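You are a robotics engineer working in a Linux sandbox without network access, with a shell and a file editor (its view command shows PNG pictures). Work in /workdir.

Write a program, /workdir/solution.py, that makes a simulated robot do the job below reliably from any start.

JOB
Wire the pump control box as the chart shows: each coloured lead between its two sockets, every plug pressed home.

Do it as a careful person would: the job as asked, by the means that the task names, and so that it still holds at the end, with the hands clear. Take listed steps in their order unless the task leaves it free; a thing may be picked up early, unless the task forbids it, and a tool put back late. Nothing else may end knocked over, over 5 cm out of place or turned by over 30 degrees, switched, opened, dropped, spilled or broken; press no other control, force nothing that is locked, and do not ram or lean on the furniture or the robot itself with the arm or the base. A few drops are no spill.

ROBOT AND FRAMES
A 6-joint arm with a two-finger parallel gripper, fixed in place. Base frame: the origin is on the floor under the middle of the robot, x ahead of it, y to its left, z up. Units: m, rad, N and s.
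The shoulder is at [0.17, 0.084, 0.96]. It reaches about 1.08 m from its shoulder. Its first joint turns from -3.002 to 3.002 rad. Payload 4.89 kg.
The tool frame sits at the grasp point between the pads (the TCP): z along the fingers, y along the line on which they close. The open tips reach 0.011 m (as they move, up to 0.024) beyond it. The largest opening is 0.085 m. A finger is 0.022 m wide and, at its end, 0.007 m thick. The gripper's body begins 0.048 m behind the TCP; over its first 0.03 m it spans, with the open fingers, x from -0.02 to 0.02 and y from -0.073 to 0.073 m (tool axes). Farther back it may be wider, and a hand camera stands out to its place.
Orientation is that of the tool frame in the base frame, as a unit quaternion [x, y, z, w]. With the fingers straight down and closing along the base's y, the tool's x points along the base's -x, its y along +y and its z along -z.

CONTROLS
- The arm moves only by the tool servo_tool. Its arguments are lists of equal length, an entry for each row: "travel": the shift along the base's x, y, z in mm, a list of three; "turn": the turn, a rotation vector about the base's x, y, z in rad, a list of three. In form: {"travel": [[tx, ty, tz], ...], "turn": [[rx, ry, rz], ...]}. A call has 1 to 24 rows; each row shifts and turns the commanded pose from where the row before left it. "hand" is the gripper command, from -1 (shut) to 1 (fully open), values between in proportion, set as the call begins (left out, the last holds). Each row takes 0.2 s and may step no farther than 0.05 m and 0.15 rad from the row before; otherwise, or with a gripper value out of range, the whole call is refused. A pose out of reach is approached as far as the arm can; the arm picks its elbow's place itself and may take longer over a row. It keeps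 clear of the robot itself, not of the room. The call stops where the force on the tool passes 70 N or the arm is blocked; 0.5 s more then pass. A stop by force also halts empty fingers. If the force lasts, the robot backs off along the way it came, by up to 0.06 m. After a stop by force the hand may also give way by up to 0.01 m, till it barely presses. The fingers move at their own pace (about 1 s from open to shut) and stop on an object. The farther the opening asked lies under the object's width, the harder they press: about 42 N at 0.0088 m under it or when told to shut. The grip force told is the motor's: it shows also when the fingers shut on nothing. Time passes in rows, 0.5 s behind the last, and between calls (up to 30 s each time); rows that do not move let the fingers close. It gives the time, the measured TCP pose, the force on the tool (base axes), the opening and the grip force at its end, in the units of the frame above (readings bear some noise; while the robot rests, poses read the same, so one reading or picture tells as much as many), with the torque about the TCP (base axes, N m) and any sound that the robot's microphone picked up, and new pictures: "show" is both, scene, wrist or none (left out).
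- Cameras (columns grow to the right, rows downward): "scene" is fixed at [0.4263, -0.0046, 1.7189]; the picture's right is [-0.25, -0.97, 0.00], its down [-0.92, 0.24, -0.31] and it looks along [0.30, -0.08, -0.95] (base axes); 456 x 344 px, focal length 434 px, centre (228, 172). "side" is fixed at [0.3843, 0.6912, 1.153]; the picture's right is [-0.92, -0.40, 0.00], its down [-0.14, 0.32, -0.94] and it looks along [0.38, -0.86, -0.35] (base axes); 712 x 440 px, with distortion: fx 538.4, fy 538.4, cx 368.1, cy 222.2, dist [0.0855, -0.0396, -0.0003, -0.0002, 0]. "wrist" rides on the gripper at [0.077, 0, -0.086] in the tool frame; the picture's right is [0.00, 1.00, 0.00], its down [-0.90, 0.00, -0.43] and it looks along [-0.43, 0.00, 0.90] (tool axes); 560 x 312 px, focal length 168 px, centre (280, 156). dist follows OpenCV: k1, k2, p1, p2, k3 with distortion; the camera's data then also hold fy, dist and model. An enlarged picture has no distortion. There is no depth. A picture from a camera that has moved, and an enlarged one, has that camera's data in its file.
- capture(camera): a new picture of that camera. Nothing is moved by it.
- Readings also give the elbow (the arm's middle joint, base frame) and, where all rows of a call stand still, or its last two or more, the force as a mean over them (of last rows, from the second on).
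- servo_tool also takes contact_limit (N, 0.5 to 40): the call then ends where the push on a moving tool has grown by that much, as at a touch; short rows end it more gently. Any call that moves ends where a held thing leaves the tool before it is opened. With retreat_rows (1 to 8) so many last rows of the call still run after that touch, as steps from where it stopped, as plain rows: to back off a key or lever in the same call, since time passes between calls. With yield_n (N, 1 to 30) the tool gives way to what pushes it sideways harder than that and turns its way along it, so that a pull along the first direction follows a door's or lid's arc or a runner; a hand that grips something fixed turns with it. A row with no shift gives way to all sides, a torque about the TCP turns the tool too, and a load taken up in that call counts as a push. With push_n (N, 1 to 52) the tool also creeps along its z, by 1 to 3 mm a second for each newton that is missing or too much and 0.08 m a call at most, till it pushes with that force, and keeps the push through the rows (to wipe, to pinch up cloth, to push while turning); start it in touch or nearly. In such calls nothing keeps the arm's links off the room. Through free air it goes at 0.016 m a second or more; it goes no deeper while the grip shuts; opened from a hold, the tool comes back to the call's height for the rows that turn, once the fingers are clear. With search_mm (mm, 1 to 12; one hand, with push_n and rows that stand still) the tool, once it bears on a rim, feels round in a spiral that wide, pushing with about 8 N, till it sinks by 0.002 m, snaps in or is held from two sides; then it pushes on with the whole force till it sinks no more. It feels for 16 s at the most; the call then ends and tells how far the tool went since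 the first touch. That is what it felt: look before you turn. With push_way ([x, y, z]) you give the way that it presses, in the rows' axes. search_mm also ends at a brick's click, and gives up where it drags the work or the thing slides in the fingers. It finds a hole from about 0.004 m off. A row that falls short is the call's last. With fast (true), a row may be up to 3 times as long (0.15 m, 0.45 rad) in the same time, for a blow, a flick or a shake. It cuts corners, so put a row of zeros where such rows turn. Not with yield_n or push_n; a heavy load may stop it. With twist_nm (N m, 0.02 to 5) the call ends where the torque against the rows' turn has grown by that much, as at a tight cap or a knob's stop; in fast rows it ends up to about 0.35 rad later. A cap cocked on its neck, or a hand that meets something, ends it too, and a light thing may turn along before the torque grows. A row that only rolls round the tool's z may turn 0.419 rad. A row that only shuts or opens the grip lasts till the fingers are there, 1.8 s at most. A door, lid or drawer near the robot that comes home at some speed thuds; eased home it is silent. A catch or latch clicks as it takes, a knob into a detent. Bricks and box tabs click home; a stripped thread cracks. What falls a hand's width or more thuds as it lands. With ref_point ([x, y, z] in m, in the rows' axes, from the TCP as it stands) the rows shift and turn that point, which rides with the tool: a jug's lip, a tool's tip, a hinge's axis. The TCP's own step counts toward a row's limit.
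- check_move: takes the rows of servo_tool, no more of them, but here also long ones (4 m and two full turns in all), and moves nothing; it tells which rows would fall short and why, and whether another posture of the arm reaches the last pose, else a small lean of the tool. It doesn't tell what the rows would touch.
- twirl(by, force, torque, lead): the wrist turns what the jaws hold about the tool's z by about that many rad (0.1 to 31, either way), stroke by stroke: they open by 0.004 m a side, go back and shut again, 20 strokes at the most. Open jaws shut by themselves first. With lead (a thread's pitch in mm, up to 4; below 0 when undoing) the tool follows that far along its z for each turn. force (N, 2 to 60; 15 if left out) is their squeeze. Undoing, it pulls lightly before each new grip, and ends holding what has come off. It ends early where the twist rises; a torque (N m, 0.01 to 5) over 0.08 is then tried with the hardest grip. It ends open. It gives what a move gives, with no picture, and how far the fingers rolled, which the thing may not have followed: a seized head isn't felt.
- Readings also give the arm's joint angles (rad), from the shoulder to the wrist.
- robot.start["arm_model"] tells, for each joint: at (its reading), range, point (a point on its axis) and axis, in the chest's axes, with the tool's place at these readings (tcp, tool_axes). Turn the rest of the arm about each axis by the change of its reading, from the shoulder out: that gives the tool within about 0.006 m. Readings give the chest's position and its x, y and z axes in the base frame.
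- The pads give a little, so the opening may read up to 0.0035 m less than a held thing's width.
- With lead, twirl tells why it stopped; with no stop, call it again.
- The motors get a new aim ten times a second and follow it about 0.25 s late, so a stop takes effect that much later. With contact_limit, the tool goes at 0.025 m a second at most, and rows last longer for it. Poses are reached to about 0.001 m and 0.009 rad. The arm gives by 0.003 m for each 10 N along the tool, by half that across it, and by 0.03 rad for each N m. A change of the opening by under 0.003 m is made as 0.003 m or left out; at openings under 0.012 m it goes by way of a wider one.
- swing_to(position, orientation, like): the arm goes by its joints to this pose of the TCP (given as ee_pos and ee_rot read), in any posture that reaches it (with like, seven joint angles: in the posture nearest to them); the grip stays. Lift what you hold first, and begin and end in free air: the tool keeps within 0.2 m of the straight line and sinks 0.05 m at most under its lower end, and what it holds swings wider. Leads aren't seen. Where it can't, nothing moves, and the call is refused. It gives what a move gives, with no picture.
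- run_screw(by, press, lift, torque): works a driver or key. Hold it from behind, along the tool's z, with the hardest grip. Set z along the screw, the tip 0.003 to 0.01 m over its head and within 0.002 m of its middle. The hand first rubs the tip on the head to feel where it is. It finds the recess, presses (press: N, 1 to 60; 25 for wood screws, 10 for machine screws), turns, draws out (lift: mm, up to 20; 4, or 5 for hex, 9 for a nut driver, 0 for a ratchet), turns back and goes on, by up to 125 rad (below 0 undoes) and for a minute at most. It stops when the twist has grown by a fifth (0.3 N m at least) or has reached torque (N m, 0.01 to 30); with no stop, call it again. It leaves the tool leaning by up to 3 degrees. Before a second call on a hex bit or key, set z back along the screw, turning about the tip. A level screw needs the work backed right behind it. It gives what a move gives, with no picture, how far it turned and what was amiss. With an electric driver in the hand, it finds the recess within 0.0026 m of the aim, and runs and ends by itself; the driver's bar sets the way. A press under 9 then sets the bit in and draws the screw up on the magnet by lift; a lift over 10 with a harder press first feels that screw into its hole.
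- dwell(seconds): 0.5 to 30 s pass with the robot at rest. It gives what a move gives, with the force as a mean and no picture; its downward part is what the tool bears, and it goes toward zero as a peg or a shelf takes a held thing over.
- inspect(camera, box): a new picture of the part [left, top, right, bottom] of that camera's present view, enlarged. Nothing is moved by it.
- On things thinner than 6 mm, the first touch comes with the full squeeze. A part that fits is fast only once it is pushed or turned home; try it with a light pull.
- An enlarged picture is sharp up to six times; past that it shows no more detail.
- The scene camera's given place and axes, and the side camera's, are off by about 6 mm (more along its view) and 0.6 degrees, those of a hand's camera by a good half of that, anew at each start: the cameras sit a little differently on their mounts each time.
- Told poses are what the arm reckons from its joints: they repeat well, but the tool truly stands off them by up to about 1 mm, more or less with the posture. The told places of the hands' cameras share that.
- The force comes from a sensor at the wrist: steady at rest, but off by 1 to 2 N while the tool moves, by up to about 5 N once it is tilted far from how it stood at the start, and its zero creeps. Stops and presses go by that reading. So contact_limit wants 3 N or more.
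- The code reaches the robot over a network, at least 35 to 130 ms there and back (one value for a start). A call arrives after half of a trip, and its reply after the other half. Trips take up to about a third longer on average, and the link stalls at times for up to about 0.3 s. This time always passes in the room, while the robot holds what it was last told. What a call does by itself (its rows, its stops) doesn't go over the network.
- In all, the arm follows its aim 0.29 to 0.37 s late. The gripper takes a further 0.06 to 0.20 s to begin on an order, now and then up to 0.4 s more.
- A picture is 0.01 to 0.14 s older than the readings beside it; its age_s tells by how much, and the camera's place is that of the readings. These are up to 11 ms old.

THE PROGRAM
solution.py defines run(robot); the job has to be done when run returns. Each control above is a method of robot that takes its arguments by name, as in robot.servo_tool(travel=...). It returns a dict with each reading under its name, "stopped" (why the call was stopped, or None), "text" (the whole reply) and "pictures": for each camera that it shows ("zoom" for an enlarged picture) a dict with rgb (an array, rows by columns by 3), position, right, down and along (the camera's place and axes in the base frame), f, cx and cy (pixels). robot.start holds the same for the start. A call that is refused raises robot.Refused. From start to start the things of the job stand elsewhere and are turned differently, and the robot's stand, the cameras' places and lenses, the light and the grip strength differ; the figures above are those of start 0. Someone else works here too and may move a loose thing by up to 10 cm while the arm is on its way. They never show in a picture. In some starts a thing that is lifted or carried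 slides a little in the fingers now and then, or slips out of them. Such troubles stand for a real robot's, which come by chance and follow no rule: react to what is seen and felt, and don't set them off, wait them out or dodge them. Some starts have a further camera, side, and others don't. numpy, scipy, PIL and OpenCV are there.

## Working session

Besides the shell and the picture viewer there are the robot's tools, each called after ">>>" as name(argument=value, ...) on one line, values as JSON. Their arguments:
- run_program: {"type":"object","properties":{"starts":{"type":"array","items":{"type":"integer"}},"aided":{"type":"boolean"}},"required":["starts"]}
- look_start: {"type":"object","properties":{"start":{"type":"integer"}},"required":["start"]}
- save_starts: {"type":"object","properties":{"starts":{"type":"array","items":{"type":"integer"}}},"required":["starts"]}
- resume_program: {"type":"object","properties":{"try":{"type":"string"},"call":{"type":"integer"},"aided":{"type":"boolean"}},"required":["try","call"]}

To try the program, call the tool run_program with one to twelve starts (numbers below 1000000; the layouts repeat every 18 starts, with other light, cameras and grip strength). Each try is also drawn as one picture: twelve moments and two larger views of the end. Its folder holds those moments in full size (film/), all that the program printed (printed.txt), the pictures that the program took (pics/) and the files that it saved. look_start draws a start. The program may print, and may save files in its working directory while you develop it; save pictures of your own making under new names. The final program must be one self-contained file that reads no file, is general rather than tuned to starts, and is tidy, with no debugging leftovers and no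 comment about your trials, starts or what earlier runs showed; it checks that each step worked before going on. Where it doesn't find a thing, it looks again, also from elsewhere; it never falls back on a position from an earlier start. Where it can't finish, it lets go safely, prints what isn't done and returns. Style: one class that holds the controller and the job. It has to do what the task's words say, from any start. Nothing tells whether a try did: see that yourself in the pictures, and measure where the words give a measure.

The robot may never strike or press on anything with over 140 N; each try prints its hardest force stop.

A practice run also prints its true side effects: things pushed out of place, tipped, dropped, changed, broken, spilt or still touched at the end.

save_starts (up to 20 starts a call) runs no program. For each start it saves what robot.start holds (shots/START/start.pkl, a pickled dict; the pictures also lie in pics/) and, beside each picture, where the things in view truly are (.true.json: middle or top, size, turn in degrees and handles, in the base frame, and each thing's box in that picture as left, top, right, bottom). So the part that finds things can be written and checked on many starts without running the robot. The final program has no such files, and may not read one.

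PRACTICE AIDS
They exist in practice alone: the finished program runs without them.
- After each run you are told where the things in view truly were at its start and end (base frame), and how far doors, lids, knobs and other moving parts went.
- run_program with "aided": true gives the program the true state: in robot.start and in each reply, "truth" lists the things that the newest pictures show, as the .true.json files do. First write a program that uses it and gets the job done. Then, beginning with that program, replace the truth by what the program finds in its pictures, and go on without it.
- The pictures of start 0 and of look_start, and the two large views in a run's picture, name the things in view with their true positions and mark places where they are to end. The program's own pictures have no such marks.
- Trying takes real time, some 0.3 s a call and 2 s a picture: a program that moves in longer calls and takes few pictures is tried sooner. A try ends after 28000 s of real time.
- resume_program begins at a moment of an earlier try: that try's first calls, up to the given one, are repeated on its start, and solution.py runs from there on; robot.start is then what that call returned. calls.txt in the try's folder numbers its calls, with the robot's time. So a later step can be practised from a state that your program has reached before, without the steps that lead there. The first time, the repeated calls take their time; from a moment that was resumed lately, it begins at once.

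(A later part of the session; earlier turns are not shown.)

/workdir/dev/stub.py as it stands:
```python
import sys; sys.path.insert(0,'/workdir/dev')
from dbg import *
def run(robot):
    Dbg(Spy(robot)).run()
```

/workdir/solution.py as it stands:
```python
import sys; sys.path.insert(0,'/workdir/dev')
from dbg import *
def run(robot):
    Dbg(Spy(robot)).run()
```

```bash
cd /workdir; sed -n 830,1240p dev/job.py
```

```text
    def searches(self, colour):
        """Points to look at, and from which heights: where the lead was last seen, then all over the bench."""
        for fresh in (False, True):
            if fresh:
                self.survey()
            guesses, looked = [middle(plug) for _, plug in self.loose.get(colour, [])], []
            for guess in guesses[:6 if fresh else 1]:
                point = np.mean([other for other in guesses[:2] + [guess] if np.linalg.norm(other - guess) < 0.06], 0)
                if all(np.linalg.norm(point - other) > 0.04 for other in looked):
                    looked.append(point)
                    over_box = [(70, 55), (38, 26)] if fresh else [(22, 13), (62, 45)]
                    for elevations in over_box if self.over_box(point) else [(70, 50)]:
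                        yield point, elevations

    def locate(self, colour, most):
        """The lead's loose plugs and the views that show them best."""
        best, shown_in = [], []
        for point, elevations in self.searches(colour):
            found, views = self.look_at(colour, point, elevations)
            if found and (not best or found[0][0] > best[0][0]):
                best, shown_in = found[:most], views
                if best[0][0] > SURE:
                    break
        self.loose[colour] = best
        return [plug for _, plug in best], shown_in

    def partner(self, colour):
        """The lead's other plug as it hangs from the held one, or None."""
        held, drop = middle(in_room(self.pose, self.held)), self.drop(colour)

        def in_reach(points):
            aside, below = np.linalg.norm((points - held)[..., :2], axis=-1), (held - points)[..., 2]
            return (aside < 0.06 + 0.25 * drop) & (below > 0.5 * drop - 0.01) & (below < 1.3 * drop + 0.03)

        around = held + block_of_points((-0.14, -0.14, -0.4), (0.14, 0.14, 0.02), 0.004)
        for half in (0.09, 0.2):
            self.let_hang()
            view = self.colour_view(self.picture(held - drop * UP - 0.03 * self.front, half), colour)
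            beside = np.linalg.norm(np.cross(unit(around - view["eye"]), held - view["eye"]), axis=1) > 0.012
            for _, guess in find_plugs([view], around[beside & in_reach(around)], HANGING)[:3]:
                close = self.colour_view(self.picture(middle(guess), 0.03), colour)
                sight = middle(guess) - close["eye"]
                ray = block_of_points((-0.04, -0.04, 0.6), (0.041, 0.041, 1.4), 0.016) * np.linalg.norm(sight)
                for score, plug in find_plugs([close], close["eye"] + ray @ frame(sight, UP).T, HANGING)[:1]:
                    if score > SURE and plug.axis[2] > 0.85 and in_reach(middle(plug)):
                        return plug
        return None

    def rise(self, views, colour, socket):
        """How far the views show the colour's plug standing out of the socket; infinite if it is not in it."""
        point, views = self.sockets()[socket], [self.colour_view(view, colour) for view in views]
        plug = fit_plug(views, Plug(point, UP), IN_SOCKET)
        if max(score_of([view], plug) for view in views) < 0.25 or any(find_ring(view, point, 0.002) is not None for view in views):
            return np.inf
        return plug.shoulder[2] - point[2]

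    # Planning

    def drop(self, colour):
        """About how far a lead's plug hangs below the held one; a lead is the longer the wider its span."""
        a, b = LAYOUT[list(self.wiring[colour])]
        return 1.25 * np.linalg.norm(a - b) - 0.04

    def usual_hang(self, colour, side, R):
        """About where the tip of a lead's plug hangs from that of the other, held upright with these tool axes."""
        drop = self.drop(colour)
        back = unit(R[:, 2] * [1, 1, 0])
        return min(0.5 * drop, 0.05) * back + 0.029 * side * (drop < LONG) * R[:, 1] - 0.9 * drop * UP

    def grasps(self, plug, pitches, depths=(0.0057,)):
        """The clear ways to take the plug, each with its cost."""
        others = [plug_balls(other) for found in self.loose.values() for score, other in found[:2]
                  if score > SURE and np.linalg.norm(middle(other) - middle(plug)) > 0.01]
        others, arches = np.vstack(others + [np.zeros((0, 4))]), self.arches()
        top = frame(plug.axis, UP + 0.001 * self.front)[:, 0]
        for pitch, depth, turn in product(pitches, depths, range(-180, 180, 10)):
            grasp = Grasp(plug, spin(plug.axis * np.radians(turn)) @ top, pitch, depth)
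            poses = [shifted(grasp_pose(grasp), back * way_off(grasp.side)) for back in (0, 0.01, 0.025, 0.045)]
            slack = min(self.slack(poses[0]), self.slack(poses[-1]))
            if slack < 0:
                continue
            balls = np.vstack([self.body(pose, AJAR) for pose in poses])
            if (balls[:, 2] - balls[:, 3]).min() < self.bench - 0.0005:
                continue
            room, to_cables = min(self.clearance(balls), self.gap(balls, others)), self.gap(balls, arches)
            if room > 0.0008 and (to_cables > 0 or self.brush_cables):
                cost = abs(pitch - pitches[0]) / 20 + (depths[0] - depth) / 0.002 + 2 * self.times_tried(poses[0][0], 0.004)
                yield cost + shortfall(room, 0.006) + shortfall(slack, 0.02) + 2 * shortfall(to_cables, 0.012), grasp

    def times_tried(self, points, within):
        return sum(np.linalg.norm(points - tried, axis=-1) < within for tried in self.tried)

    def insertions(self, socket, held):
        """The clear ways to seat the held plug in the socket: cost, the hand's lean and the tool's axes."""
        arches = self.arches()
        for turn in range(-105, 106, 15):
            lean = self.round_from_front(turn)
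            pose = upright_pose(held, self.sockets()[socket], lean)
            slack = min(self.slack(pose), self.slack(shifted(pose, 0.1 * UP)))
            balls = np.vstack([self.body(shifted(pose, back * way_off(lean)), AJAR) for back in (0, 0.02, 0.04)])
            room = self.gap(balls, self.standing_plugs())
            if slack > 0.005 and room > 0.002 and self.clearance(balls) > 0.001:
                cost = abs(turn) / 150 + shortfall(room, 0.008) + shortfall(slack, 0.04)
                yield cost + 2 * shortfall(self.gap(balls, arches), 0.012), lean, pose[1]

    def standing_room(self, long):
        """Spots to stand a hanging plug on, and their cost: on the blocks or, for a long lead, before the box."""
        spots = plane_grid(self.box[:3], self.box_axes, (0.21, 0.27), 0.003).reshape(-1, 3)
        if long:
            spots = spots[::3] - BOX_HEIGHT * UP
            margin = ((spots - self.box[:3]) @ self.front + PARTS[11, 0] - 0.02) / 2
            taken = np.mean([~self.bare(spots + 0.04 * way) for way in LYING.axes[::3]], 0)
        else:
            u, v, _ = ((spots - self.box[:3]) @ self.box_axes).T[..., None]
            front, back, right, left, _ = PARTS[:5].T
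            margin, taken = np.minimum(np.minimum(u - front, back - u), np.minimum(v - right, left - v)).max(1), 0
        spots, cost = spots[margin > 0.008], (6 * shortfall(margin, 0.022) + 12 * taken)[margin > 0.008]
        things = np.vstack([self.arches(), self.standing_plugs()])
        if len(things):
            cost += 8 * shortfall(np.linalg.norm(spots[:, None, :2] - things[:, :2], axis=-1).min(1), 0.036)
        return spots, cost + 3 * self.times_tried(spots, 0.02)

    def first_endings(self, held, colour, hang):
        """Cost, socket, lean and the spot for the partner, whose tip hangs so from the held one's in tool axes."""
        pair, drop = self.wiring[colour], self.drop(colour)
        long = drop > LONG
        rest = (SPREAD + np.linalg.norm(LAYOUT[pair[0]] - LAYOUT[pair[1]])) / 2
        spots, room = self.standing_room(long)
        for socket, target in (pair, pair[::-1]):
            offsets = (spots - self.sockets()[socket]) * [1, 1, 0]
            apart = np.linalg.norm(offsets, axis=1)
            to_go = np.linalg.norm(spots - self.sockets()[target], axis=1)
            usual = room + to_go / (0.06 if long else 0.03) + 8 * shortfall(apart, SPREAD)
            for cost, lean, R in self.insertions(socket, held):
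                if long:
                    strain = (apart - 0.11 - 0.15 * drop) / 0.03
                else:
                    strain = np.linalg.norm(offsets - rest * unit(R @ hang * [1, 1, 0]), axis=1) / 0.03
                costs = usual + strain ** 2 + 6 * np.maximum(0, unit(offsets) @ lean + 0.3 * long)
                yield cost + 0.5 * costs.min(), socket, lean, spots[np.argmin(costs)]

    def second_endings(self, held, socket, first):
        """Cost and lean for a lead's second plug; a far stretched cable is kept off the fingers."""
        span = self.sockets()[first] - self.sockets()[socket]
        for cost, lean, _ in self.insertions(socket, held):
            yield cost + (1 + unit(span) @ lean) * (np.linalg.norm(span) / 0.2) ** 2, lean

    def choose_grasp(self, colour, plugs):
        """The best grasp that lets a plug be seated straight away, or None."""
        options, endings = [], {}
        socket, first = sorted(self.wiring[colour], key=self.seated.__contains__)
        for plug in plugs:
            for cost, grasp in self.grasps(plug, (35, 45, 25)):
                hand, held = partner_side(grasp, plugs), in_hand(grasp_pose(grasp), plug)
                kind = grasp.pitch, hand
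                if kind not in endings and first in self.seated:
                    endings[kind] = list(self.second_endings(held, socket, first))
                elif kind not in endings:
                    endings[kind] = [(end[0], end[2]) for end in self.first_endings(held, colour, (-0.5, hand, 0.4))]
                options += [(cost + ending + twist(grasp, lean), grasp) for ending, lean in endings[kind]]
        return cheapest(options)

    def places(self, drop):
        """Plugs laid flat on bare bench where the lead has room and can be taken well, each with its cost."""
        now = in_room(self.pose, self.held)
        spots = plane_grid(self.box[:3] + (RADIUS - BOX_HEIGHT) * UP, self.box_axes, (0.2, 0.46), 0.02).reshape(-1, 3)
        footprint = block_of_points((-0.02, -0.05, 0), (0.11 + 0.3 * drop, 0.051, 0.001), 0.01)
        for axis in LYING.axes[::2]:
            points = spots[:, None] + footprint @ frame(UP, axis).T - RADIUS * UP
            taken = 1 - self.bare(points.reshape(-1, 3)).reshape(len(spots), -1).mean(1)
            for spot, share in zip(spots[taken < 0.2], taken[taken < 0.2]):
                plug = Plug(spot, axis)
                poses = grasp_pose(Grasp(plug, UP, 35, 0.0057)), laid_pose(self.held, plug)
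                if all(self.slack(shifted(pose, 0.05 * UP)) > 0.04 and self.clearance(self.body(pose, AJAR)) > 0.012
                       for pose in poses):
                    yield 40 * share + np.linalg.norm(spot - now.shoulder) / 0.2 + 0.5 * (1 - axis @ now.axis), plug

    # Handling

    def holds(self):
        return 0.009 < self.state["opening"] < 0.0155

    def take(self, colour, grasp, views):
        """Grips the plug, if a last look finds it still there."""
        pose, way = grasp_pose(grasp), way_off(grasp.side)
        if self.travel(shifted(pose, 0.035 * way)):
            self.grip(AJAR)
            view = self.colour_view(self.picture(middle(grasp.plug), 0.03), colour)
            plug = self.settle(views + [view], grasp.plug)
            if score_of([view], plug) > 0.35 and self.close_on(grasp._replace(plug=plug)):
                return True
        self.tried += [pose[0], middle(grasp.plug)]
        return False

    def close_on(self, grasp):
        """Shuts the fingers on the plug, less deeply where a cable beside it is in their way."""
        pose = grasp_pose(grasp)
        if self.servo([shifted(pose, 0.01 * way_off(grasp.side))], contact_limit=6):
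            self.servo([pose], contact_limit=5)
        while hold_depth(in_hand(self.pose, grasp.plug)) > 0.0012:
            self.held = in_hand(self.pose, grasp.plug)
            self.grip(SHUT)
            if self.holds():
                return True
            if self.state["opening"] < RADIUS:
                break
            self.grip(AJAR)
            if not self.servo([shifted(self.pose, 0.0035 * grasp.side)], contact_limit=5):
                break
        self.let_go(grasp.side)
        return False

    def let_go(self, side):
        """Opens and backs off to that side; a cable that catches is stripped off along the fingers."""
        self.grip(AJAR)
        self.held = None
        for _ in range(3):
            if self.servo([self.within_reach(shifted(self.pose, 0.045 * way_off(side)))], contact_limit=5):
                return
            back = self.pose[0] - 0.01 * way_off(side), self.pose[1]
            self.servo([back, shifted(back, -0.03 * back[1][:, 2])], contact_limit=5)

    def put_down(self):
        """Lowers what is still held till it rests on something, and lets go."""
        if self.holds():
            self.servo([shifted(self.pose, (self.bench - self.pose[0][2]) * UP)], contact_limit=4)
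        self.let_go(unit(-self.pose[1][:, 2] * [1, 1, 0.1]))

    def lift(self, height):
        return self.servo([shifted(self.pose, 0.012 * UP), self.within_reach(shifted(self.pose, height * UP))]) and self.holds()

    def lay_down(self, colour, side):
        """Lays the held lead on a free part of the bench, its other plug first and off to that side."""
        drop = self.drop(colour)
        plug = cheapest(self.places(drop)) if self.holds() else None
        if plug is not None and self.lift(0.08):
            pose = laid_pose(self.held, plug)
            above = shifted(pose, (drop + 0.07) * UP + (0.04 + 0.4 * drop) * plug.axis + 0.05 * side * pose[1][:, 1])
            if self.travel(self.within_reach(above), drop + np.array([0.07, 0.13, 0.19])):
                self.servo([shifted(pose, 0.012 * UP)], 0.02)
                self.loose[colour] = [(1, plug)]
        self.put_down()

    def seat(self, colour, socket, lean):
        """Presses the held plug home and lets go of it; a plug that sits askew in the fingers is tried further along."""
        for along, options in [(off, {}) for off in (0, -0.004, 0.004, -0.008, 0.008, -0.012)] + [(0, {"search_mm": 6})]:
            over = upright_pose(self.held, self.sockets()[socket] + along * lean + (PIN + 0.002) * UP, lean)
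            self.servo([shifted(over, (self.pose[0] - over[0]) * UP), over], 0.015, contact_limit=8)
            if not self.holds():
                return False
            snapped, touched = self.press(8, **options), self.pose[0][2]
            snapped = snapped or self.press(22)
            sank = touched - self.pose[0][2] > 0.003
            snapped = snapped or sank and self.press(30)
            self.ease_off()
            if snapped or sank:
                self.seated.add(socket)
                self.let_go(lean)
                if not snapped:
                    self.check([colour])
                return True
            self.servo([shifted(self.pose, (max(0, over[0][2] - self.pose[0][2]) + 0.005) * UP)])
        return False

    def carry_to_box(self, colour):
        """Brings the held lead before the box, high enough to hang free."""
        height = self.drop(colour) + 0.12
        point = self.sockets()[list(self.wiring[colour])].mean(0)
        point += (0.15 - (point - self.box[:3]) @ self.front) * self.front + height * UP
        return self.lift(0.07) and self.travel(upright_pose(self.held, point, self.front), (height, height + 0.05))

    def seat_first(self, colour, side):
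        """Stands the lead's hanging plug on a flat spot, where it can be taken next, and seats the held one."""
        partner = self.partner(colour)
        if partner is None:
            hang = self.usual_hang(colour, side, self.pose[1])
        else:
            hang = tip(partner) - tip(in_room(self.pose, self.held))
        hang = hang @ self.pose[1]
        ending = cheapest((cost, rest) for cost, *rest in self.first_endings(self.held, colour, hang))
        if ending is None or not self.holds():
            return False
        socket, lean, spot = ending
        over = upright_pose(self.held, self.sockets()[socket] + 0.022 * UP, lean)
        touching = upright_pose(self.held, spot - over[1] @ hang + PIN * UP, lean)
        if not self.travel(shifted(touching, (self.pose[0] - touching[0]) * UP), (0,)):
            return False
        self.let_hang()
        self.tried.append(spot)
        self.loose[colour] = [(0, Plug(spot + PIN * UP, UP))]
        landing = shifted(touching, max(-0.01, over[0][2] - 0.004 - touching[0][2]) * UP)
        return self.servo([landing], 0.015) and self.travel(over, (0,)) and self.seat(colour, socket, lean)

    def seat_second(self, colour, grasp):
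        socket, first = sorted(self.wiring[colour], key=self.seated.__contains__)
        lean = cheapest((cost + twist(grasp, lean), lean) for cost, lean in self.second_endings(self.held, socket, first))
        if lean is None or not self.lift(0.014):
            return False
        self.loose[colour] = [(0, Plug(self.sockets()[socket], UP))]
        over = upright_pose(self.held, self.sockets()[socket] + 0.022 * UP, lean)
        return self.travel(over, (0, 0.05, 0.08)) and self.seat(colour, socket, lean)

    # The job

    def advance(self, colour):
        """One step with a lead: seats a plug, or else puts the lead where that can be done."""
        seated = self.seated.intersection(self.wiring[colour])
        plugs, views = self.locate(colour, 2 - len(seated))
        grasp = self.choose_grasp(colour, plugs)
        if seated:
            if grasp is None:
                self.free_socket(colour, seated.pop())
            elif self.take(colour, grasp, views) and not self.seat_second(colour, grasp):
                self.put_down()
            return
        steep = (option for plug in plugs for option in self.grasps(plug, (75, 90, 60, 105, 120), (0.0057, 0.003)))
        ready, grasp = grasp is not None, grasp or cheapest(steep)
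        if grasp is None:
            self.brush_cables = True
        elif self.take(colour, grasp, views):
            side = partner_side(grasp, plugs)
            for view in self.overview:
                view["bare"] |= view["leads"].pop(colour, False)
            ready &= hold_depth(self.held) > 0.0035
            if not (ready and self.carry_to_box(colour) and self.seat_first(colour, side)):
                self.lay_down(colour, side)

    def free_socket(self, colour, socket):
        """Counts the socket's plug as loose, so that it is sought there and taken anew."""
        self.seated.remove(socket)
        self.loose[colour] = [(0, Plug(self.sockets()[socket], UP))]

    def press_again(self, colour, socket, rise, views):
        """Presses home a plug that stands a little out of its socket."""
        self.seated.remove(socket)
        grasp = cheapest(self.grasps(Plug(self.sockets()[socket] + rise * UP, UP), (35, 45)))
        if grasp is not None and self.take(colour, grasp, [self.colour_view(view, colour) for view in views]):
            self.press(8)
            self.press(24)
            self.ease_off()
            self.let_go(grasp.side)
        self.seated.add(socket)

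    def check(self, colours, sights=((-25, 30), (25, 30))):
        """Looks whether the leads' plugs are home and sees to those that are not; tells whether all were."""
        plugs = [(colour, socket) for colour in colours for socket in self.seated.intersection(self.wiring[colour])]
        points = self.sockets()[[socket for colour in colours for socket in self.wiring[colour]]]
        centre, half = points.mean(0) + 0.01 * UP, 0.03 + np.ptp(points, axis=0).max() / 3
        wide, sound = [self.look_from(centre, turn, elevation, half) for turn, elevation in sights], True
        for colour, socket in plugs:
            if self.rise(wide, colour, socket) > 0.001:
                close = [self.look_from(self.sockets()[socket], turn, 48, 0.04) for turn in (-45, 10, 45)]
                rise = self.rise(close, colour, socket)
                if rise > 0.005:
                    self.free_socket(colour, socket)
                elif rise > 0.0012:
                    self.press_again(colour, socket, rise, close)
                sound &= rise <= 0.0012
        return sound

    def is_wired(self, colour):
        return self.seated.issuperset(self.wiring[colour])

    def wire(self, colour):
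        self.tried = []
        for step in range(12):
            self.brush_cables |= step >= 7
            if not self.is_wired(colour):
                self.advance(colour)
            elif self.check([colour]):
                self.loose.pop(colour, None)
                break
        self.brush_cables = False

    def work(self):
        """Wires the leads from the back of the box to its front, so that the hand has a free way to each."""
        self.find_box()
        self.read_chart()
        self.calibrate()
        self.survey()
        order = sorted(self.wiring, key=lambda colour: -LAYOUT[list(self.wiring[colour]), 0].sum())
        for _ in range(3):
            for colour in order:
                if not self.is_wired(colour):
                    self.wire(colour)
            if self.check(order, ((30, 40), (0, 50), (-30, 40))) and len(self.seated) == len(SOCKETS):
                return
        empty = [name for socket, name in enumerate(SOCKETS) if socket not in self.seated]
        raise Unfinished("no plug is home in " + ", ".join(empty) if empty else "a plug is not quite home")

    def withdraw(self):
        """Lets go of anything held and takes the hand well clear of the box."""
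        if self.held is not None:
            self.put_down()
        if self.box is not None:
            self.travel(self.within_reach(view_pose(self.box[:3], self.front, 55, 0.36)))

    def run(self):
        try:
            self.work()
            print("All leads are wired as the chart shows.")
        except (Unfinished, self.robot.Refused) as trouble:
            print(f"Not done: {trouble}.")
        self.withdraw()


def run(robot):
    BoxWiring(robot).run()
```

```bash
cd /workdir; cat dev/dbg.py; cat dev/odd.py; cat dev/pk.py; cat /tmp/ed.py
```

```text
import sys,pickle,time,os
sys.path.insert(0,'/workdir/dev')
from job import *
import job
np.set_printoptions(precision=4,suppress=True,linewidth=200)
KEEP=('mount','box','chart','white','wiring','seated','loose','held','overview','shoulder','upper_arm','forearm','wrist_offset','wrist_link','hand_length','roll_limit')
class Spy:
    """counts calls"""
    def __init__(s,r,n=0): s.r=r; s.n=n; s.start=r.start; s.Refused=r.Refused
    def __getattr__(s,k):
        f=getattr(s.r,k)
        def g(**kw):
            s.n+=1; s.last=f(**kw); return s.last
        return g
class Dbg(BoxWiring):
    def save(s,name):
        d={k:getattr(s,k) for k in KEEP}; d['overview']=[dict(v,rgb=v['rgb'].astype(np.uint8)) for v in s.overview]; d['n']=s.robot.n; d['start']={k:s.robot.start[k] for k in ('arm_model','pictures','chest position')}
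        pickle.dump(d,open(f'/workdir/dev/states/{name}.pkl','wb')); print('==',name,'call',s.robot.n)
    @classmethod
    def load(cls,robot,name):
        d=pickle.load(open(f'/workdir/dev/states/{name}.pkl','rb'))
        r=Spy(robot,d['n']); r.start={**robot.start,**d['start']}
        s=cls(r)
        for k in KEEP: setattr(s,k,d.get(k))
        return s
    def loc(s,p): return ((np.asarray(p)-s.box[:3])@s.box_axes*1000).round(1)
    def rep(s,tag):
        l=dict(s.state); l['stopped']=l['stopped'] and ('TOUCH' if 'as much as' in l['stopped'] else l['stopped'])
        tip=s.loc(in_room(s.pose,s.held).shoulder) if s.held is not None else s.loc(s.pose[0])
        print(f"#{s.robot.n} {tag} t={l['clock']} at={tip} F={l['wrist_force']} T={l['wrist_torque']} open={l['opening']} stop={str(l['stopped'])[:70]}", [x for x in l['text'].split('\n') if not x.startswith(('clock','ee_','wrist_','opening','grip_','joint','elbow','chest','stopped'))])
    def pl(s,p): return '(%.0f %.0f %.0f|%.2f %.2f %.2f)'%(*s.loc(p.shoulder),*(p.axis@s.box_axes))
    def ang(s,v): return round(np.degrees(np.arctan2(-(v@s.box_axes)[1],-(v@s.box_axes)[0])))
    def look_at(s,c,point,*a):
        found,views=super().look_at(c,point,*a); print(f'#{s.robot.n} look',c,s.loc(point).round(),*a,[f'{sc:.2f} {s.pl(p)}' for sc,p in found]); return found,views
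    def survey(s):
        super().survey(); print(f'#{s.robot.n} survey',' '.join(c+':'+','.join(f'{sc:.2f}' for sc,p in f[:3]) for c,f in s.loose.items()))
    def take(s,c,g,v):
        r=super().take(c,g,v); print(f'#{s.robot.n}  take',r,s.loc(g.plug.shoulder).round(),g.pitch,s.ang(g.side),round(hold_depth(s.held)*1000,1) if r else '',s.state['opening']); return r
    def partner(s,c):
        h=super().partner(c); print(f'#{s.robot.n}  partner',h and (((tip(h)-tip(in_room(s.pose,s.held)))@s.box_axes*1000).round(),(h.axis@s.box_axes).round(2)),[s.loc(t['centre'])-s.loc(middle(h)) for t in s.robot.last.get('truth',[]) if h and t['name']==c+' plug']); return h
    def seat(s,c,k,lean):
        print('  seat',NAMES[k],s.ang(lean),'spot',s.tried and s.loc(s.tried[-1])); return super().seat(c,k,lean)
    def lay_down(s,c,side):
        super().lay_down(c,side); print(f'#{s.robot.n}  laid',s.loose[c] and s.pl(s.loose[c][0][1]),side)
    def press(s,f,**k):
        r=super().press(f,**k); print(f'#{s.robot.n}  press' if f>10 or r else f'#{s.robot.n}  touch',f,k or '',s.state['clock'],s.loc(in_room(s.pose,s.held).shoulder),s.state['wrist_force'][2],[x.replace('the tool went since the first touch','went') for x in s.state['text'].split('\n') if x.startswith(('the tool','heard'))]); return r
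    def servo(s,poses,*a,**k):
        f0=s.state['wrist_force'][2]; r=super().servo(poses,*a,**k); e=np.linalg.norm(s.pose[0]-poses[-1][0])*1000
        if not r or e>4 and f0<4 or 'heard' in s.state['text']: s.rep(f'   servo err {e:.1f}')
        return r
    def travel(s,*a,**k):
        r=super().travel(*a,**k)
        if not r: print(f'#{s.robot.n}   travel failed',s.loc(a[0][0]),s.slack(a[0]))
        return r
    def wire(s,c):
        if s.is_wired(c): return
        s.save(f'{s.name}_{c}'); super().wire(c); print('DONE',c,s.is_wired(c),s.state['clock'])
    def rise(s,views,c,k):
        r=super().rise(views,c,k); s.homes.append(f'{c[:3]}:{r*1000:.1f}'); return r
    def check(s,cs,*a):
        if len(cs)>1: s.save(f'{s.name}_check')
        s.homes=[]; r=super().check(cs,*a); print(f'#{s.robot.n}','CHECK' if len(cs)>1 else ' rise',r,' '.join(s.homes)); return r
    def press_again(s,c,k,*a):
        print(f'#{s.robot.n} AGAIN',c,NAMES[k]); super().press_again(c,k,*a)
    def free_socket(s,c,k):
        print(f'#{s.robot.n} FREE',c,NAMES[k]); super().free_socket(c,k)
    def put_down(s):
        super().put_down(); s.rep('put down')
    def run(s):
        import io,contextlib
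        class Tee(io.StringIO):
            pass
        f=open('log.txt','w',buffering=1)
        with contextlib.redirect_stdout(f): super().run()
        f.close(); L=open('log.txt').read().split('\n')
        print(f"looks {sum(' look ' in l for l in L)} surveys {sum(' survey ' in l for l in L)} presses {sum(' press ' in l for l in L)} laid {sum(' laid ' in l for l in L)} take-fails {sum('take False' in l for l in L)} no-partner {sum('partner None' in l for l in L)} freed {sum(' FREE ' in l for l in L)} again {sum(' AGAIN ' in l for l in L)} pops {sum('pop' in l for l in L)} servo {sum('servo err' in l for l in L)} travel {sum('travel failed' in l for l in L)}")
        print(*[l[:16] if 'CHECK' in l else l for l in L if 'CHECK' in l or l.startswith(('All','Not'))])
    name=os.path.basename(os.getcwd())
    def picture(s,*a):
        v=super().picture(*a)
        d={k:v[k] for k in v if k not in('rgb','fingers')}; d['pose']=s.pose; d['opening']=s.state['opening']; d['held']=s.held
        pickle.dump(d,open(f'v{s.robot.n}.pkl','wb')); return v
def load_view(f,s,rng=0.27):
    import json
    c=json.load(open(f.replace('.png','.json'))); rgb=cv2.imread(f)[:,:,::-1].astype(np.float32)
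    v={'rgb':rgb,'f':c['f'],'range':rng,'centre':np.array([c['cx'],c['cy']])-0.5,'told':(np.array(c['position']),np.column_stack([c[k] for k in('right','down','along')])),'fingers':np.zeros(rgb.shape[:2],bool)}
    return mounted(v,s.mount)
def offline(name):
    class R: start={}; Refused=Exception
    R.start=pickle.load(open('/workdir/shots/0/start.pkl','rb'))
    return Dbg.load(R,name)
def overlay(v,plugs,scale=3,half=0.035,showmap=False):
    c=project(v,middle(plugs[0])); h=half*v['f']/v['range']; k=150/h*scale/2
    M=np.array([[k,0,75*scale-k*c[0]],[0,k,75*scale-k*c[1]]])
    src=np.dstack([np.nan_to_num(v['map'],nan=.4)*255]*3) if showmap else v['rgb']
    im=np.clip(cv2.warpAffine(src,M,(150*scale,150*scale),flags=cv2.INTER_CUBIC),0,255).astype(np.uint8)[:,:,::-1].copy()
    for p,col in zip(plugs,[(0,255,255),(255,0,255),(255,255,0)]*3):
        for q in np.vstack([outline_pixels(v,p.shoulder[None],p.axis[None],[0])[0,0],project(v,p.shoulder-PIN*p.axis)]): cv2.circle(im,tuple(np.int32(np.round(M@np.r_[q,1]))),1,col,-1)
    return im

def getview(run,k,s):
    import pk
    f=pk.table(run)[k]; d=os.path.dirname(f)+f'/../v{k}.pkl'
    v=load_view(f,s)
    if os.path.exists(d):
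        v.update(pickle.load(open(d,'rb'))); p,R=v['pose']; v['fingers']=covered(v,*(p+finger_corners(v['opening'])@R.T))
    return v
# odd.py run... : prints only the leads that did not go the plain way
import sys,glob,re
for pat in sys.argv[1:]:
  for d in sorted(glob.glob(f'/workdir/runs/{pat}'+('' if 'start' in pat else '*'))):
    try: t=open(d+'/log.txt').read()
    except OSError: continue
    print('=====',d.split('/')[-1])
    for b in re.split(r'(?m)^(?===)',t)[1:]:
        if 'check call' in b.split('\n')[0] and 'CHECK True' in b: continue
        lay=b.count(' laid ')
        if b.count(' look ')>2+lay or b.count(' press ')!=2 or b.count('servo err')>lay or 'False' in b or 'None [' in b.replace('stop=None','') or 'failed' in b or lay>1:
            L=[l for l in b.strip().split('\n') if ' touch 8' not in l and 'put down' not in l]
            L=[re.sub(r' T=\[.*?\]|array|went: |heard: | \[\]$','',l) for l in L]; L=[re.sub(r'\s+',' ',l).replace('[ ','[').replace('. ',' ').replace('.]',']')[:150] for l in L]
            L=[l[:12] if ' survey ' in l else l for l in L]; N=int(__import__('os').environ.get('N',30)); print('\n'.join(L[:N]+(['...%d'%len(L)]+L[-1:] if len(L)>N else [])))
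# pk.py run cols scale call numbers...  -> montage of the inspect pictures of these calls
import sys,glob,os
sys.path.insert(0,'/workdir/dev')
import cv2,numpy as np
def table(run):
    run=glob.glob(f'/workdir/runs/{run}*')[0]
    calls=[int(l.split()[0]) for l in open(run+'/calls.txt') if l.split() and l.split()[-1]=='inspect']
    fs=sorted(glob.glob(run+'/pics/*zoom.png'),key=lambda f:int(os.path.basename(f).split('_')[0]))
    return dict(zip(calls[::-1],fs[::-1]))
if __name__=='__main__':
    T=table(sys.argv[1]); cols=int(sys.argv[2]); sc=float(sys.argv[3]); want=[]
    for a in sys.argv[4:]:
        lo,hi=(a.split('-')*2)[:2]; want+=[k for k in sorted(T) if int(lo)<=k<=int(hi)]
    ims=[]
    for k in want:
        im=cv2.resize(cv2.imread(T[k])[::-1,::-1],(int(560*sc),int(312*sc)),interpolation=cv2.INTER_AREA); cv2.putText(im,str(k),(3,16),0,0.6,(0,255,255),2); ims.append(im)
    ims+=[ims[0]*0]*(-len(ims)%cols)
    cv2.imwrite('/workdir/dev/m1.png',np.vstack([np.hstack(ims[i:i+cols]) for i in range(0,len(ims),cols)]))
import re
src=open('/workdir/dev/job.py').read()
def method(name,new):
    global src
    m=re.search(r'^    def %s\(.*?(?=^    def |^    @|^    # [A-Z]|^def |\Z)'%name,src,re.S|re.M)
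    assert m,name
    src=src[:m.start()]+(new.strip('\n')+'\n\n' if new.strip() else '')+src[m.end():]
def rep(a,b):
    global src
    assert src.count(a)==1,(a,src.count(a))
    src=src.replace(a,b)
def save(): open('/workdir/dev/job.py','w').write(src.rstrip('\n')+'\n')
```

```bash
cd /workdir; cp dev/job.py solution.py; cp dev/job.py dev/job_v4.py
```

```text
(no output)
```

>>> run_program(starts=[18,22])

```text
start 18: the program ran to its end; ended at 1407 s after 836 calls; force stops 0; side effects: none; picture: runs/026_start18/film.png
truly, at the start (base frame, m): brown lead middle [0.816, 0.166, 0.743]; brown plug middle [0.842, 0.107, 0.746], turned 4.0 degrees; brown plug middle [0.8, 0.104, 0.746], turned 4.0 degrees; red lead middle [0.722, 0.175, 0.743]; red plug middle [0.755, 0.122, 0.746], turned 16.0 degrees; red plug middle [0.715, 0.111, 0.746], turned 16.0 degrees; blue lead middle [0.69, 0.262, 0.743]; blue plug middle [0.695, 0.196, 0.746], turned -14.0 degrees; blue plug middle [0.654, 0.206, 0.746], turned -14.0 degrees; green lead middle [0.593, 0.189, 0.742]; green plug middle [0.58, 0.094, 0.746], turned -20.0 degrees; green plug middle [0.541, 0.109, 0.746], turned -20.0 degrees; black lead middle [0.827, -0.346, 0.743]; black plug middle [0.865, -0.294, 0.746], turned -17.0 degrees; black plug middle [0.825, -0.282, 0.746], turned -17.0 degrees; orange lead middle [0.71, -0.372, 0.743]
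truly, at the end (base frame, m): brown lead middle [0.779, 0.019, 0.854]; brown plug middle [0.774, -0.007, 0.794], turned -160.0 degrees; brown plug middle [0.772, 0.046, 0.794], turned -172.0 degrees; red lead middle [0.753, -0.061, 0.824]; red plug middle [0.773, -0.093, 0.794], turned -141.0 degrees; red plug middle [0.773, -0.045, 0.794], turned 142.0 degrees; blue lead middle [0.703, 0.013, 0.855]; blue plug middle [0.692, -0.024, 0.795], turned -168.0 degrees; blue plug middle [0.715, 0.046, 0.794], turned -127.0 degrees; green lead middle [0.674, -0.072, 0.831]; green plug middle [0.652, -0.186, 0.794], turned -79.0 degrees; green plug middle [0.659, 0.046, 0.794], turned 113.0 degrees; black lead middle [0.782, -0.158, 0.854]; black plug middle [0.773, -0.132, 0.794], turned 25.0 degrees; black plug middle [0.779, -0.186, 0.794], turned 36.0 degrees; orange lead middle [0.724, -0.144, 0.856]
All leads are wired as the chart shows.

start 22: the program ran to its end; ended at 722 s after 437 calls; force stops 0; side effects: none; picture: runs/026_start22/film.png
truly, at the start (base frame, m): brown lead middle [0.771, 0.263, 0.743]; brown plug middle [0.813, 0.216, 0.746], turned 22.0 degrees; brown plug middle [0.775, 0.198, 0.746], turned 22.0 degrees; red lead middle [0.718, 0.238, 0.743]; red plug middle [0.722, 0.174, 0.746], turned -16.0 degrees; red plug middle [0.681, 0.186, 0.746], turned -16.0 degrees; blue lead middle [0.602, 0.292, 0.743]; blue plug middle [0.625, 0.23, 0.746], turned 2.0 degrees; blue plug middle [0.583, 0.228, 0.746], turned 2.0 degrees; green lead middle [0.528, 0.272, 0.742]; green plug middle [0.526, 0.177, 0.746], turned -14.0 degrees; green plug middle [0.485, 0.187, 0.746], turned -14.0 degrees; black lead middle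 [0.743, -0.34, 0.743]; black plug middle [0.79, -0.297, 0.746], turned -27.0 degrees; black plug middle [0.753, -0.277, 0.746], turned -31.0 degrees; orange lead middle [0.755, -0.264, 0.743]
truly, at the end (base frame, m): brown lead middle [0.727, 0.069, 0.854]; brown plug middle [0.723, 0.042, 0.794], turned -155.0 degrees; brown plug middle [0.721, 0.096, 0.794], turned -158.0 degrees; red lead middle [0.728, -0.02, 0.854]; red plug middle [0.723, -0.044, 0.794], turned -138.0 degrees; red plug middle [0.724, 0.004, 0.794], turned -157.0 degrees; blue lead middle [0.66, 0.059, 0.855]; blue plug middle [0.643, 0.026, 0.794], turned -162.0 degrees; blue plug middle [0.665, 0.096, 0.794], turned 173.0 degrees; green lead middle [0.621, -0.022, 0.847]; green plug middle [0.609, 0.096, 0.794], turned 113.0 degrees; green plug middle [0.602, -0.136, 0.794], turned 164.0 degrees; black lead middle [0.731, -0.108, 0.854]; black plug middle [0.723, -0.082, 0.794], turned 24.0 degrees; black plug middle [0.729, -0.136, 0.794], turned 38.0 degrees; orange lead middle [0.672, -0.095, 0.856]
All leads are wired as the chart shows.
```

```bash
cd /workdir; cp dev/stub.py solution.py; ls runs/026_start18; ls runs/026_start18/film | head -20
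```

```text
calls.txt
film
film.png
pics
printed.txt
solution.py
00_0s.png
01_45s.png
02_97s.png
03_147s.png
04_233s.png
05_323s.png
06_499s.png
07_689s.png
08_847s.png
09_997s.png
10_1233s.png
11_1407s.png
```

View /workdir/runs/026_start18/film.png

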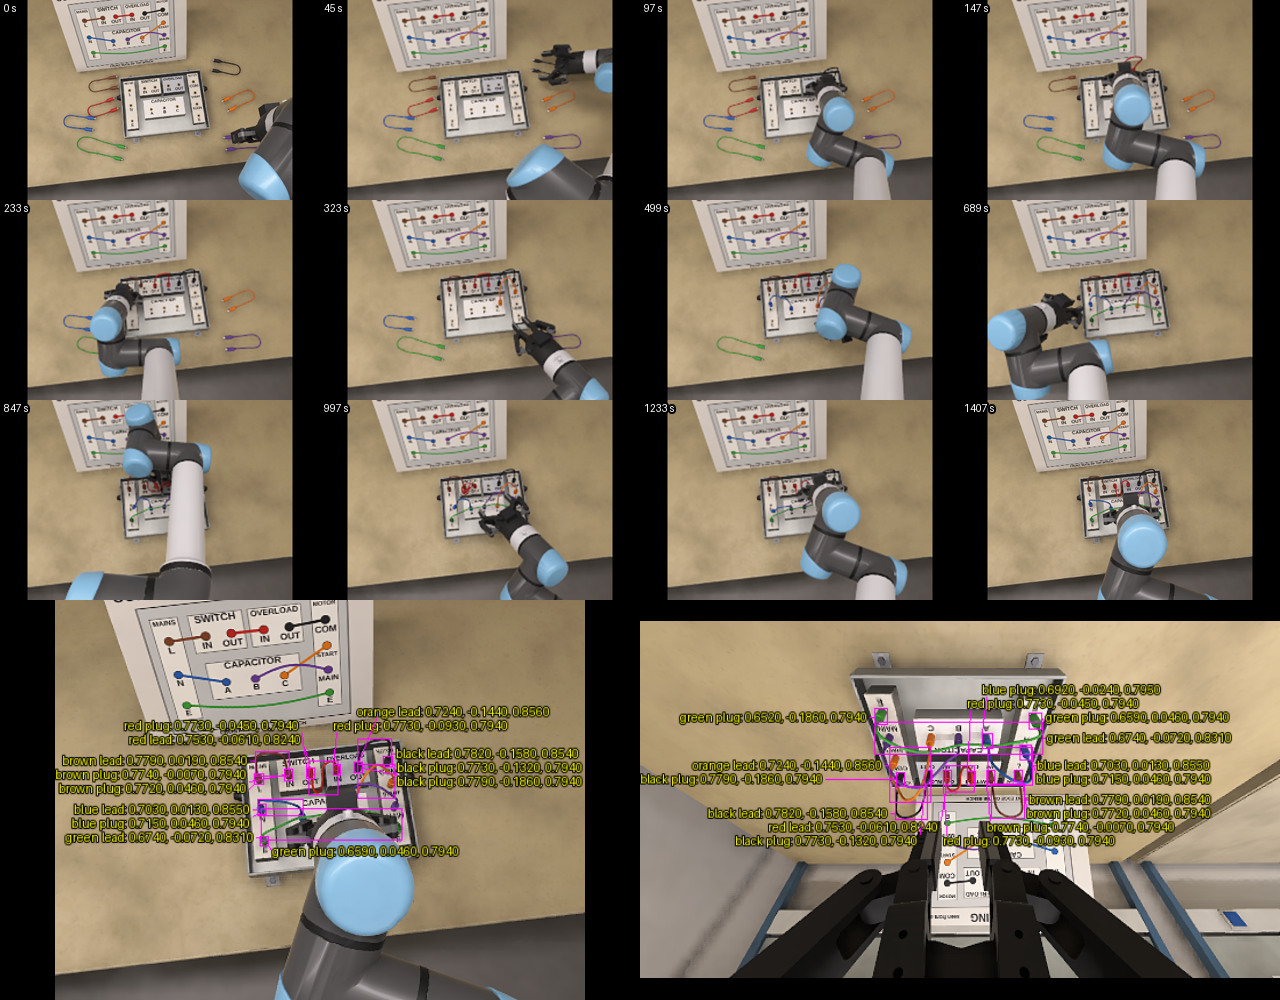

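>>> run_program(starts=[18,19,20,21,23,24])

```text
start 18: the program ran to its end; ended at 699 s after 418 calls; force stops 0; side effects: none; picture: runs/027_start18/film.png
truly, at the start (base frame, m): brown lead middle [0.816, 0.166, 0.743]; brown plug middle [0.842, 0.107, 0.746], turned 4.0 degrees; brown plug middle [0.8, 0.104, 0.746], turned 4.0 degrees; red lead middle [0.722, 0.175, 0.743]; red plug middle [0.755, 0.122, 0.746], turned 16.0 degrees; red plug middle [0.715, 0.111, 0.746], turned 16.0 degrees; blue lead middle [0.69, 0.262, 0.743]; blue plug middle [0.695, 0.196, 0.746], turned -14.0 degrees; blue plug middle [0.654, 0.206, 0.746], turned -14.0 degrees; green lead middle [0.593, 0.189, 0.742]; green plug middle [0.58, 0.094, 0.746], turned -20.0 degrees; green plug middle [0.541, 0.109, 0.746], turned -20.0 degrees; black lead middle [0.827, -0.346, 0.743]; black plug middle [0.865, -0.294, 0.746], turned -17.0 degrees; black plug middle [0.825, -0.282, 0.746], turned -17.0 degrees; orange lead middle [0.71, -0.372, 0.743]
truly, at the end (base frame, m): brown lead middle [0.779, 0.019, 0.854]; brown plug middle [0.774, -0.008, 0.794], turned -159.0 degrees; brown plug middle [0.772, 0.046, 0.794], turned -172.0 degrees; red lead middle [0.778, -0.072, 0.854]; red plug middle [0.773, -0.094, 0.794], turned -138.0 degrees; red plug middle [0.773, -0.046, 0.794], turned -157.0 degrees; blue lead middle [0.709, 0.01, 0.855]; blue plug middle [0.693, -0.024, 0.794], turned 177.0 degrees; blue plug middle [0.715, 0.046, 0.794], turned 172.0 degrees; green lead middle [0.674, -0.073, 0.834]; green plug middle [0.652, -0.186, 0.794], turned -80.0 degrees; green plug middle [0.659, 0.046, 0.794], turned 113.0 degrees; black lead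 middle [0.781, -0.159, 0.854]; black plug middle [0.773, -0.132, 0.794], turned 24.0 degrees; black plug middle [0.778, -0.186, 0.794], turned 37.0 degrees; orange lead middle [0.723, -0.145, 0.856]
looks 14 surveys 1 presses 14 laid 0 take-fails 0 no-partner 0 freed 0 again 0 pops 0 servo 0 travel 0
#417 CHECK True  All leads are wired as the chart shows.

start 19: the program ran to its end; ended at 998 s after 595 calls; force stops 0; side effects: none; picture: runs/027_start19/film.png
truly, at the start (base frame, m): brown lead middle [0.83, 0.42, 0.743]; brown plug middle [0.834, 0.356, 0.746], turned -15.0 degrees; brown plug middle [0.794, 0.367, 0.746], turned -15.0 degrees; red lead middle [0.794, 0.313, 0.743]; red plug middle [0.812, 0.252, 0.746], turned -3.0 degrees; red plug middle [0.77, 0.254, 0.746], turned -3.0 degrees; blue lead middle [0.655, 0.421, 0.743]; blue plug middle [0.69, 0.365, 0.746], turned 13.0 degrees; blue plug middle [0.649, 0.355, 0.746], turned 14.0 degrees; green lead middle [0.558, 0.349, 0.742]; green plug middle [0.618, 0.276, 0.746], turned 27.0 degrees; green plug middle [0.581, 0.257, 0.746], turned 27.0 degrees; black lead middle [0.842, -0.21, 0.743]; black plug middle [0.865, -0.15, 0.746], turned -1.0 degrees; black plug middle [0.823, -0.149, 0.746], turned -2.0 degrees; orange lead middle [0.707, -0.206, 0.743]
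truly, at the end (base frame, m): brown lead middle [0.779, 0.169, 0.854]; brown plug middle [0.774, 0.142, 0.794], turned -160.0 degrees; brown plug middle [0.771, 0.196, 0.794], turned -173.0 degrees; red lead middle [0.78, 0.08, 0.854]; red plug middle [0.773, 0.056, 0.794], turned -158.0 degrees; red plug middle [0.774, 0.104, 0.794], turned -158.0 degrees; blue lead middle [0.711, 0.159, 0.855]; blue plug middle [0.694, 0.126, 0.794], turned -171.0 degrees; blue plug middle [0.715, 0.196, 0.794], turned 171.0 degrees; green lead middle [0.674, 0.077, 0.847]; green plug middle [0.659, 0.196, 0.794], turned 113.0 degrees; green plug middle [0.652, -0.036, 0.794], turned 147.0 degrees; black lead middle [0.781, -0.007, 0.853]; black plug middle [0.773, 0.018, 0.794], turned 42.0 degrees; black plug middle [0.778, -0.036, 0.794], turned 52.0 degrees; orange lead middle [0.724, 0.007, 0.855]
looks 21 surveys 1 presses 17 laid 1 take-fails 0 no-partner 1 freed 2 again 0 pops 2 servo 3 travel 0
#594 CHECK True  All leads are wired as the chart shows.

start 20: the program ran to its end; ended at 918 s after 537 calls; force stops 0; side effects: none; picture: runs/027_start20/film.png
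truly, at the start (base frame, m): brown lead middle [0.938, 0.424, 0.743]; brown plug middle [0.956, 0.363, 0.746], turned -4.0 degrees; brown plug middle [0.914, 0.365, 0.746], turned -3.0 degrees; red lead middle [0.829, 0.444, 0.743]; red plug middle [0.822, 0.381, 0.746], turned -25.0 degrees; red plug middle [0.784, 0.398, 0.746], turned -24.0 degrees; blue lead middle [0.75, 0.367, 0.743]; blue plug middle [0.756, 0.302, 0.746], turned -13.0 degrees; blue plug middle [0.715, 0.311, 0.746], turned -13.0 degrees; green lead middle [0.559, 0.447, 0.742]; green plug middle [0.605, 0.364, 0.746], turned 16.0 degrees; green plug middle [0.565, 0.352, 0.746], turned 16.0 degrees; black lead middle [0.854, -0.203, 0.743]; black plug middle [0.838, -0.141, 0.746], turned 34.0 degrees; black plug middle [0.803, -0.164, 0.746], turned 33.0 degrees; orange lead middle [0.766, -0.152, 0.743]
truly, at the end (base frame, m): brown lead middle [0.824, 0.221, 0.853]; brown plug middle [0.823, 0.192, 0.794], turned -108.0 degrees; brown plug middle [0.821, 0.246, 0.794], turned -83.0 degrees; red lead middle [0.827, 0.13, 0.854]; red plug middle [0.823, 0.106, 0.794], turned -144.0 degrees; red plug middle [0.823, 0.154, 0.794], turned -157.0 degrees; blue lead middle [0.759, 0.209, 0.855]; blue plug middle [0.743, 0.176, 0.794], turned -178.0 degrees; blue plug middle [0.765, 0.246, 0.794], turned 173.0 degrees; green lead middle [0.69, 0.13, 0.824]; green plug middle [0.709, 0.246, 0.794], turned 173.0 degrees; green plug middle [0.702, 0.013, 0.794], turned -83.0 degrees; black lead middle [0.83, 0.041, 0.854]; black plug middle [0.823, 0.068, 0.794], turned 23.0 degrees; black plug middle [0.828, 0.014, 0.794], turned 24.0 degrees; orange lead middle [0.772, 0.055, 0.856]
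looks 19 surveys 1 presses 17 laid 3 take-fails 1 no-partner 0 freed 1 again 0 pops 0 servo 4 travel 0
#536 CHECK True  All leads are wired as the chart shows.

start 21: the program ran to its end; ended at 716 s after 411 calls; force stops 0; side effects: none; picture: runs/027_start21/film.png
truly, at the start (base frame, m): brown lead middle [0.802, 0.291, 0.743]; brown plug middle [0.815, 0.228, 0.746], turned -8.0 degrees; brown plug middle [0.773, 0.233, 0.746], turned -8.0 degrees; red lead middle [0.769, 0.226, 0.743]; red plug middle [0.763, 0.163, 0.746], turned -25.0 degrees; red plug middle [0.725, 0.18, 0.746], turned -25.0 degrees; blue lead middle [0.631, 0.26, 0.743]; blue plug middle [0.654, 0.198, 0.746], turned 1.0 degrees; blue plug middle [0.612, 0.197, 0.746], turned 1.0 degrees; green lead middle [0.497, 0.25, 0.742]; green plug middle [0.517, 0.157, 0.746], turned -1.0 degrees; green plug middle [0.475, 0.157, 0.746], turned -1.0 degrees; black lead middle [0.859, -0.291, 0.743]; black plug middle [0.848, -0.228, 0.746], turned 29.0 degrees; black plug middle [0.811, -0.249, 0.746], turned 29.0 degrees; orange lead middle [0.719, -0.298, 0.743]
truly, at the end (base frame, m): brown lead middle [0.727, 0.069, 0.854]; brown plug middle [0.723, 0.042, 0.794], turned -156.0 degrees; brown plug middle [0.721, 0.096, 0.794], turned -157.0 degrees; red lead middle [0.728, -0.02, 0.854]; red plug middle [0.723, -0.044, 0.794], turned -139.0 degrees; red plug middle [0.723, 0.004, 0.794], turned -157.0 degrees; blue lead middle [0.659, 0.058, 0.855]; blue plug middle [0.643, 0.026, 0.794], turned 172.0 degrees; blue plug middle [0.665, 0.096, 0.794], turned 158.0 degrees; green lead middle [0.624, -0.022, 0.845]; green plug middle [0.609, 0.096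, 0.794], turned 113.0 degrees; green plug middle [0.602, -0.136, 0.794], turned 163.0 degrees; black lead middle [0.73, -0.109, 0.854]; black plug middle [0.723, -0.082, 0.794], turned 22.0 degrees; black plug middle [0.728, -0.136, 0.794], turned 21.0 degrees; orange lead middle [0.67, -0.099, 0.857]
looks 15 surveys 1 presses 14 laid 1 take-fails 0 no-partner 0 freed 0 again 0 pops 0 servo 1 travel 1
#410 CHECK True  All leads are wired as the chart shows.

start 23: the program ran to its end; ended at 2829 s after 1720 calls; force stops 0; side effects: none; picture: runs/027_start23/film.png
truly, at the start (base frame, m): brown lead middle [0.909, 0.302, 0.743]; brown plug middle [0.91, 0.239, 0.746], turned -18.0 degrees; brown plug middle [0.87, 0.252, 0.746], turned -18.0 degrees; red lead middle [0.778, 0.393, 0.743]; red plug middle [0.807, 0.337, 0.746], turned 8.0 degrees; red plug middle [0.766, 0.331, 0.746], turned 8.0 degrees; blue lead middle [0.738, 0.32, 0.743]; blue plug middle [0.777, 0.265, 0.746], turned 15.0 degrees; blue plug middle [0.737, 0.254, 0.746], turned 15.0 degrees; green lead middle [0.65, 0.44, 0.742]; green plug middle [0.629, 0.347, 0.746], turned -25.0 degrees; green plug middle [0.591, 0.364, 0.746], turned -25.0 degrees; black lead middle [0.969, -0.095, 0.743]; black plug middle [0.991, -0.035, 0.746], turned 0.0 degrees; black plug middle [0.949, -0.035, 0.746], turned 0.0 degrees; orange lead middle [0.877, -0.176, 0.743]
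truly, at the end (base frame, m): brown lead middle [0.828, 0.169, 0.854]; brown plug middle [0.824, 0.142, 0.794], turned -154.0 degrees; brown plug middle [0.821, 0.196, 0.794], turned -158.0 degrees; red lead middle [0.826, 0.079, 0.854]; red plug middle [0.823, 0.056, 0.794], turned -157.0 degrees; red plug middle [0.823, 0.104, 0.794], turned -163.0 degrees; blue lead middle [0.83, 0.162, 0.772]; blue plug middle [0.791, 0.148, 0.759], turned 163.0 degrees; blue plug middle [0.781, 0.168, 0.752], turned 98.0 degrees; green lead middle [0.733, 0.081, 0.831]; green plug middle [0.702, -0.036, 0.794], turned -98.0 degrees; green plug middle [0.709, 0.196, 0.794], turned 128.0 degrees; black lead middle [0.83, -0.009, 0.854]; black plug middle [0.823, 0.018, 0.794], turned 34.0 degrees; black plug middle [0.828, -0.036, 0.794], turned 37.0 degrees; orange lead middle [0.773, 0.008, 0.854]
looks 211 surveys 36 presses 33 laid 4 take-fails 2 no-partner 0 freed 0 again 0 pops 0 servo 7 travel 0
#933 CHECK True  #1320 CHECK True #1719 CHECK True Not done: no plug is home in mains N, capacitor A.

start 24: the program ran to its end; ended at 689 s after 399 calls; force stops 0; side effects: none; picture: runs/027_start24/film.png
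truly, at the start (base frame, m): brown lead middle [0.795, 0.319, 0.743]; brown plug middle [0.844, 0.277, 0.746], turned 31.0 degrees; brown plug middle [0.808, 0.256, 0.746], turned 31.0 degrees; red lead middle [0.714, 0.311, 0.743]; red plug middle [0.754, 0.261, 0.746], turned 19.0 degrees; red plug middle [0.714, 0.248, 0.746], turned 19.0 degrees; blue lead middle [0.66, 0.354, 0.743]; blue plug middle [0.673, 0.29, 0.746], turned -7.0 degrees; blue plug middle [0.631, 0.294, 0.746], turned -7.0 degrees; green lead middle [0.511, 0.281, 0.742]; green plug middle [0.557, 0.197, 0.746], turned 16.0 degrees; green plug middle [0.517, 0.186, 0.746], turned 16.0 degrees; black lead middle [0.853, -0.238, 0.743]; black plug middle [0.833, -0.178, 0.746], turned 38.0 degrees; black plug middle [0.8, -0.203, 0.746], turned 38.0 degrees; orange lead middle [0.739, -0.241, 0.743]
truly, at the end (base frame, m): brown lead middle [0.777, 0.119, 0.854]; brown plug middle [0.773, 0.092, 0.794], turned -156.0 degrees; brown plug middle [0.771, 0.146, 0.794], turned -157.0 degrees; red lead middle [0.778, 0.031, 0.854]; red plug middle [0.773, 0.006, 0.794], turned -131.0 degrees; red plug middle [0.773, 0.054, 0.794], turned -157.0 degrees; blue lead middle [0.709, 0.109, 0.855]; blue plug middle [0.693, 0.076, 0.794], turned 180.0 degrees; blue plug middle [0.715, 0.146, 0.794], turned 173.0 degrees; green lead middle [0.673, 0.028, 0.836]; green plug middle [0.652, -0.087, 0.794], turned -40.0 degrees; green plug middle [0.659, 0.146, 0.794], turned 128.0 degrees; black lead middle [0.781, -0.059, 0.854]; black plug middle [0.773, -0.032, 0.794], turned 26.0 degrees; black plug middle [0.778, -0.086, 0.794], turned 37.0 degrees; orange lead middle [0.725, -0.043, 0.855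]
looks 15 surveys 1 presses 14 laid 1 take-fails 0 no-partner 0 freed 0 again 0 pops 0 servo 1 travel 0
#398 CHECK True  All leads are wired as the chart shows.
```

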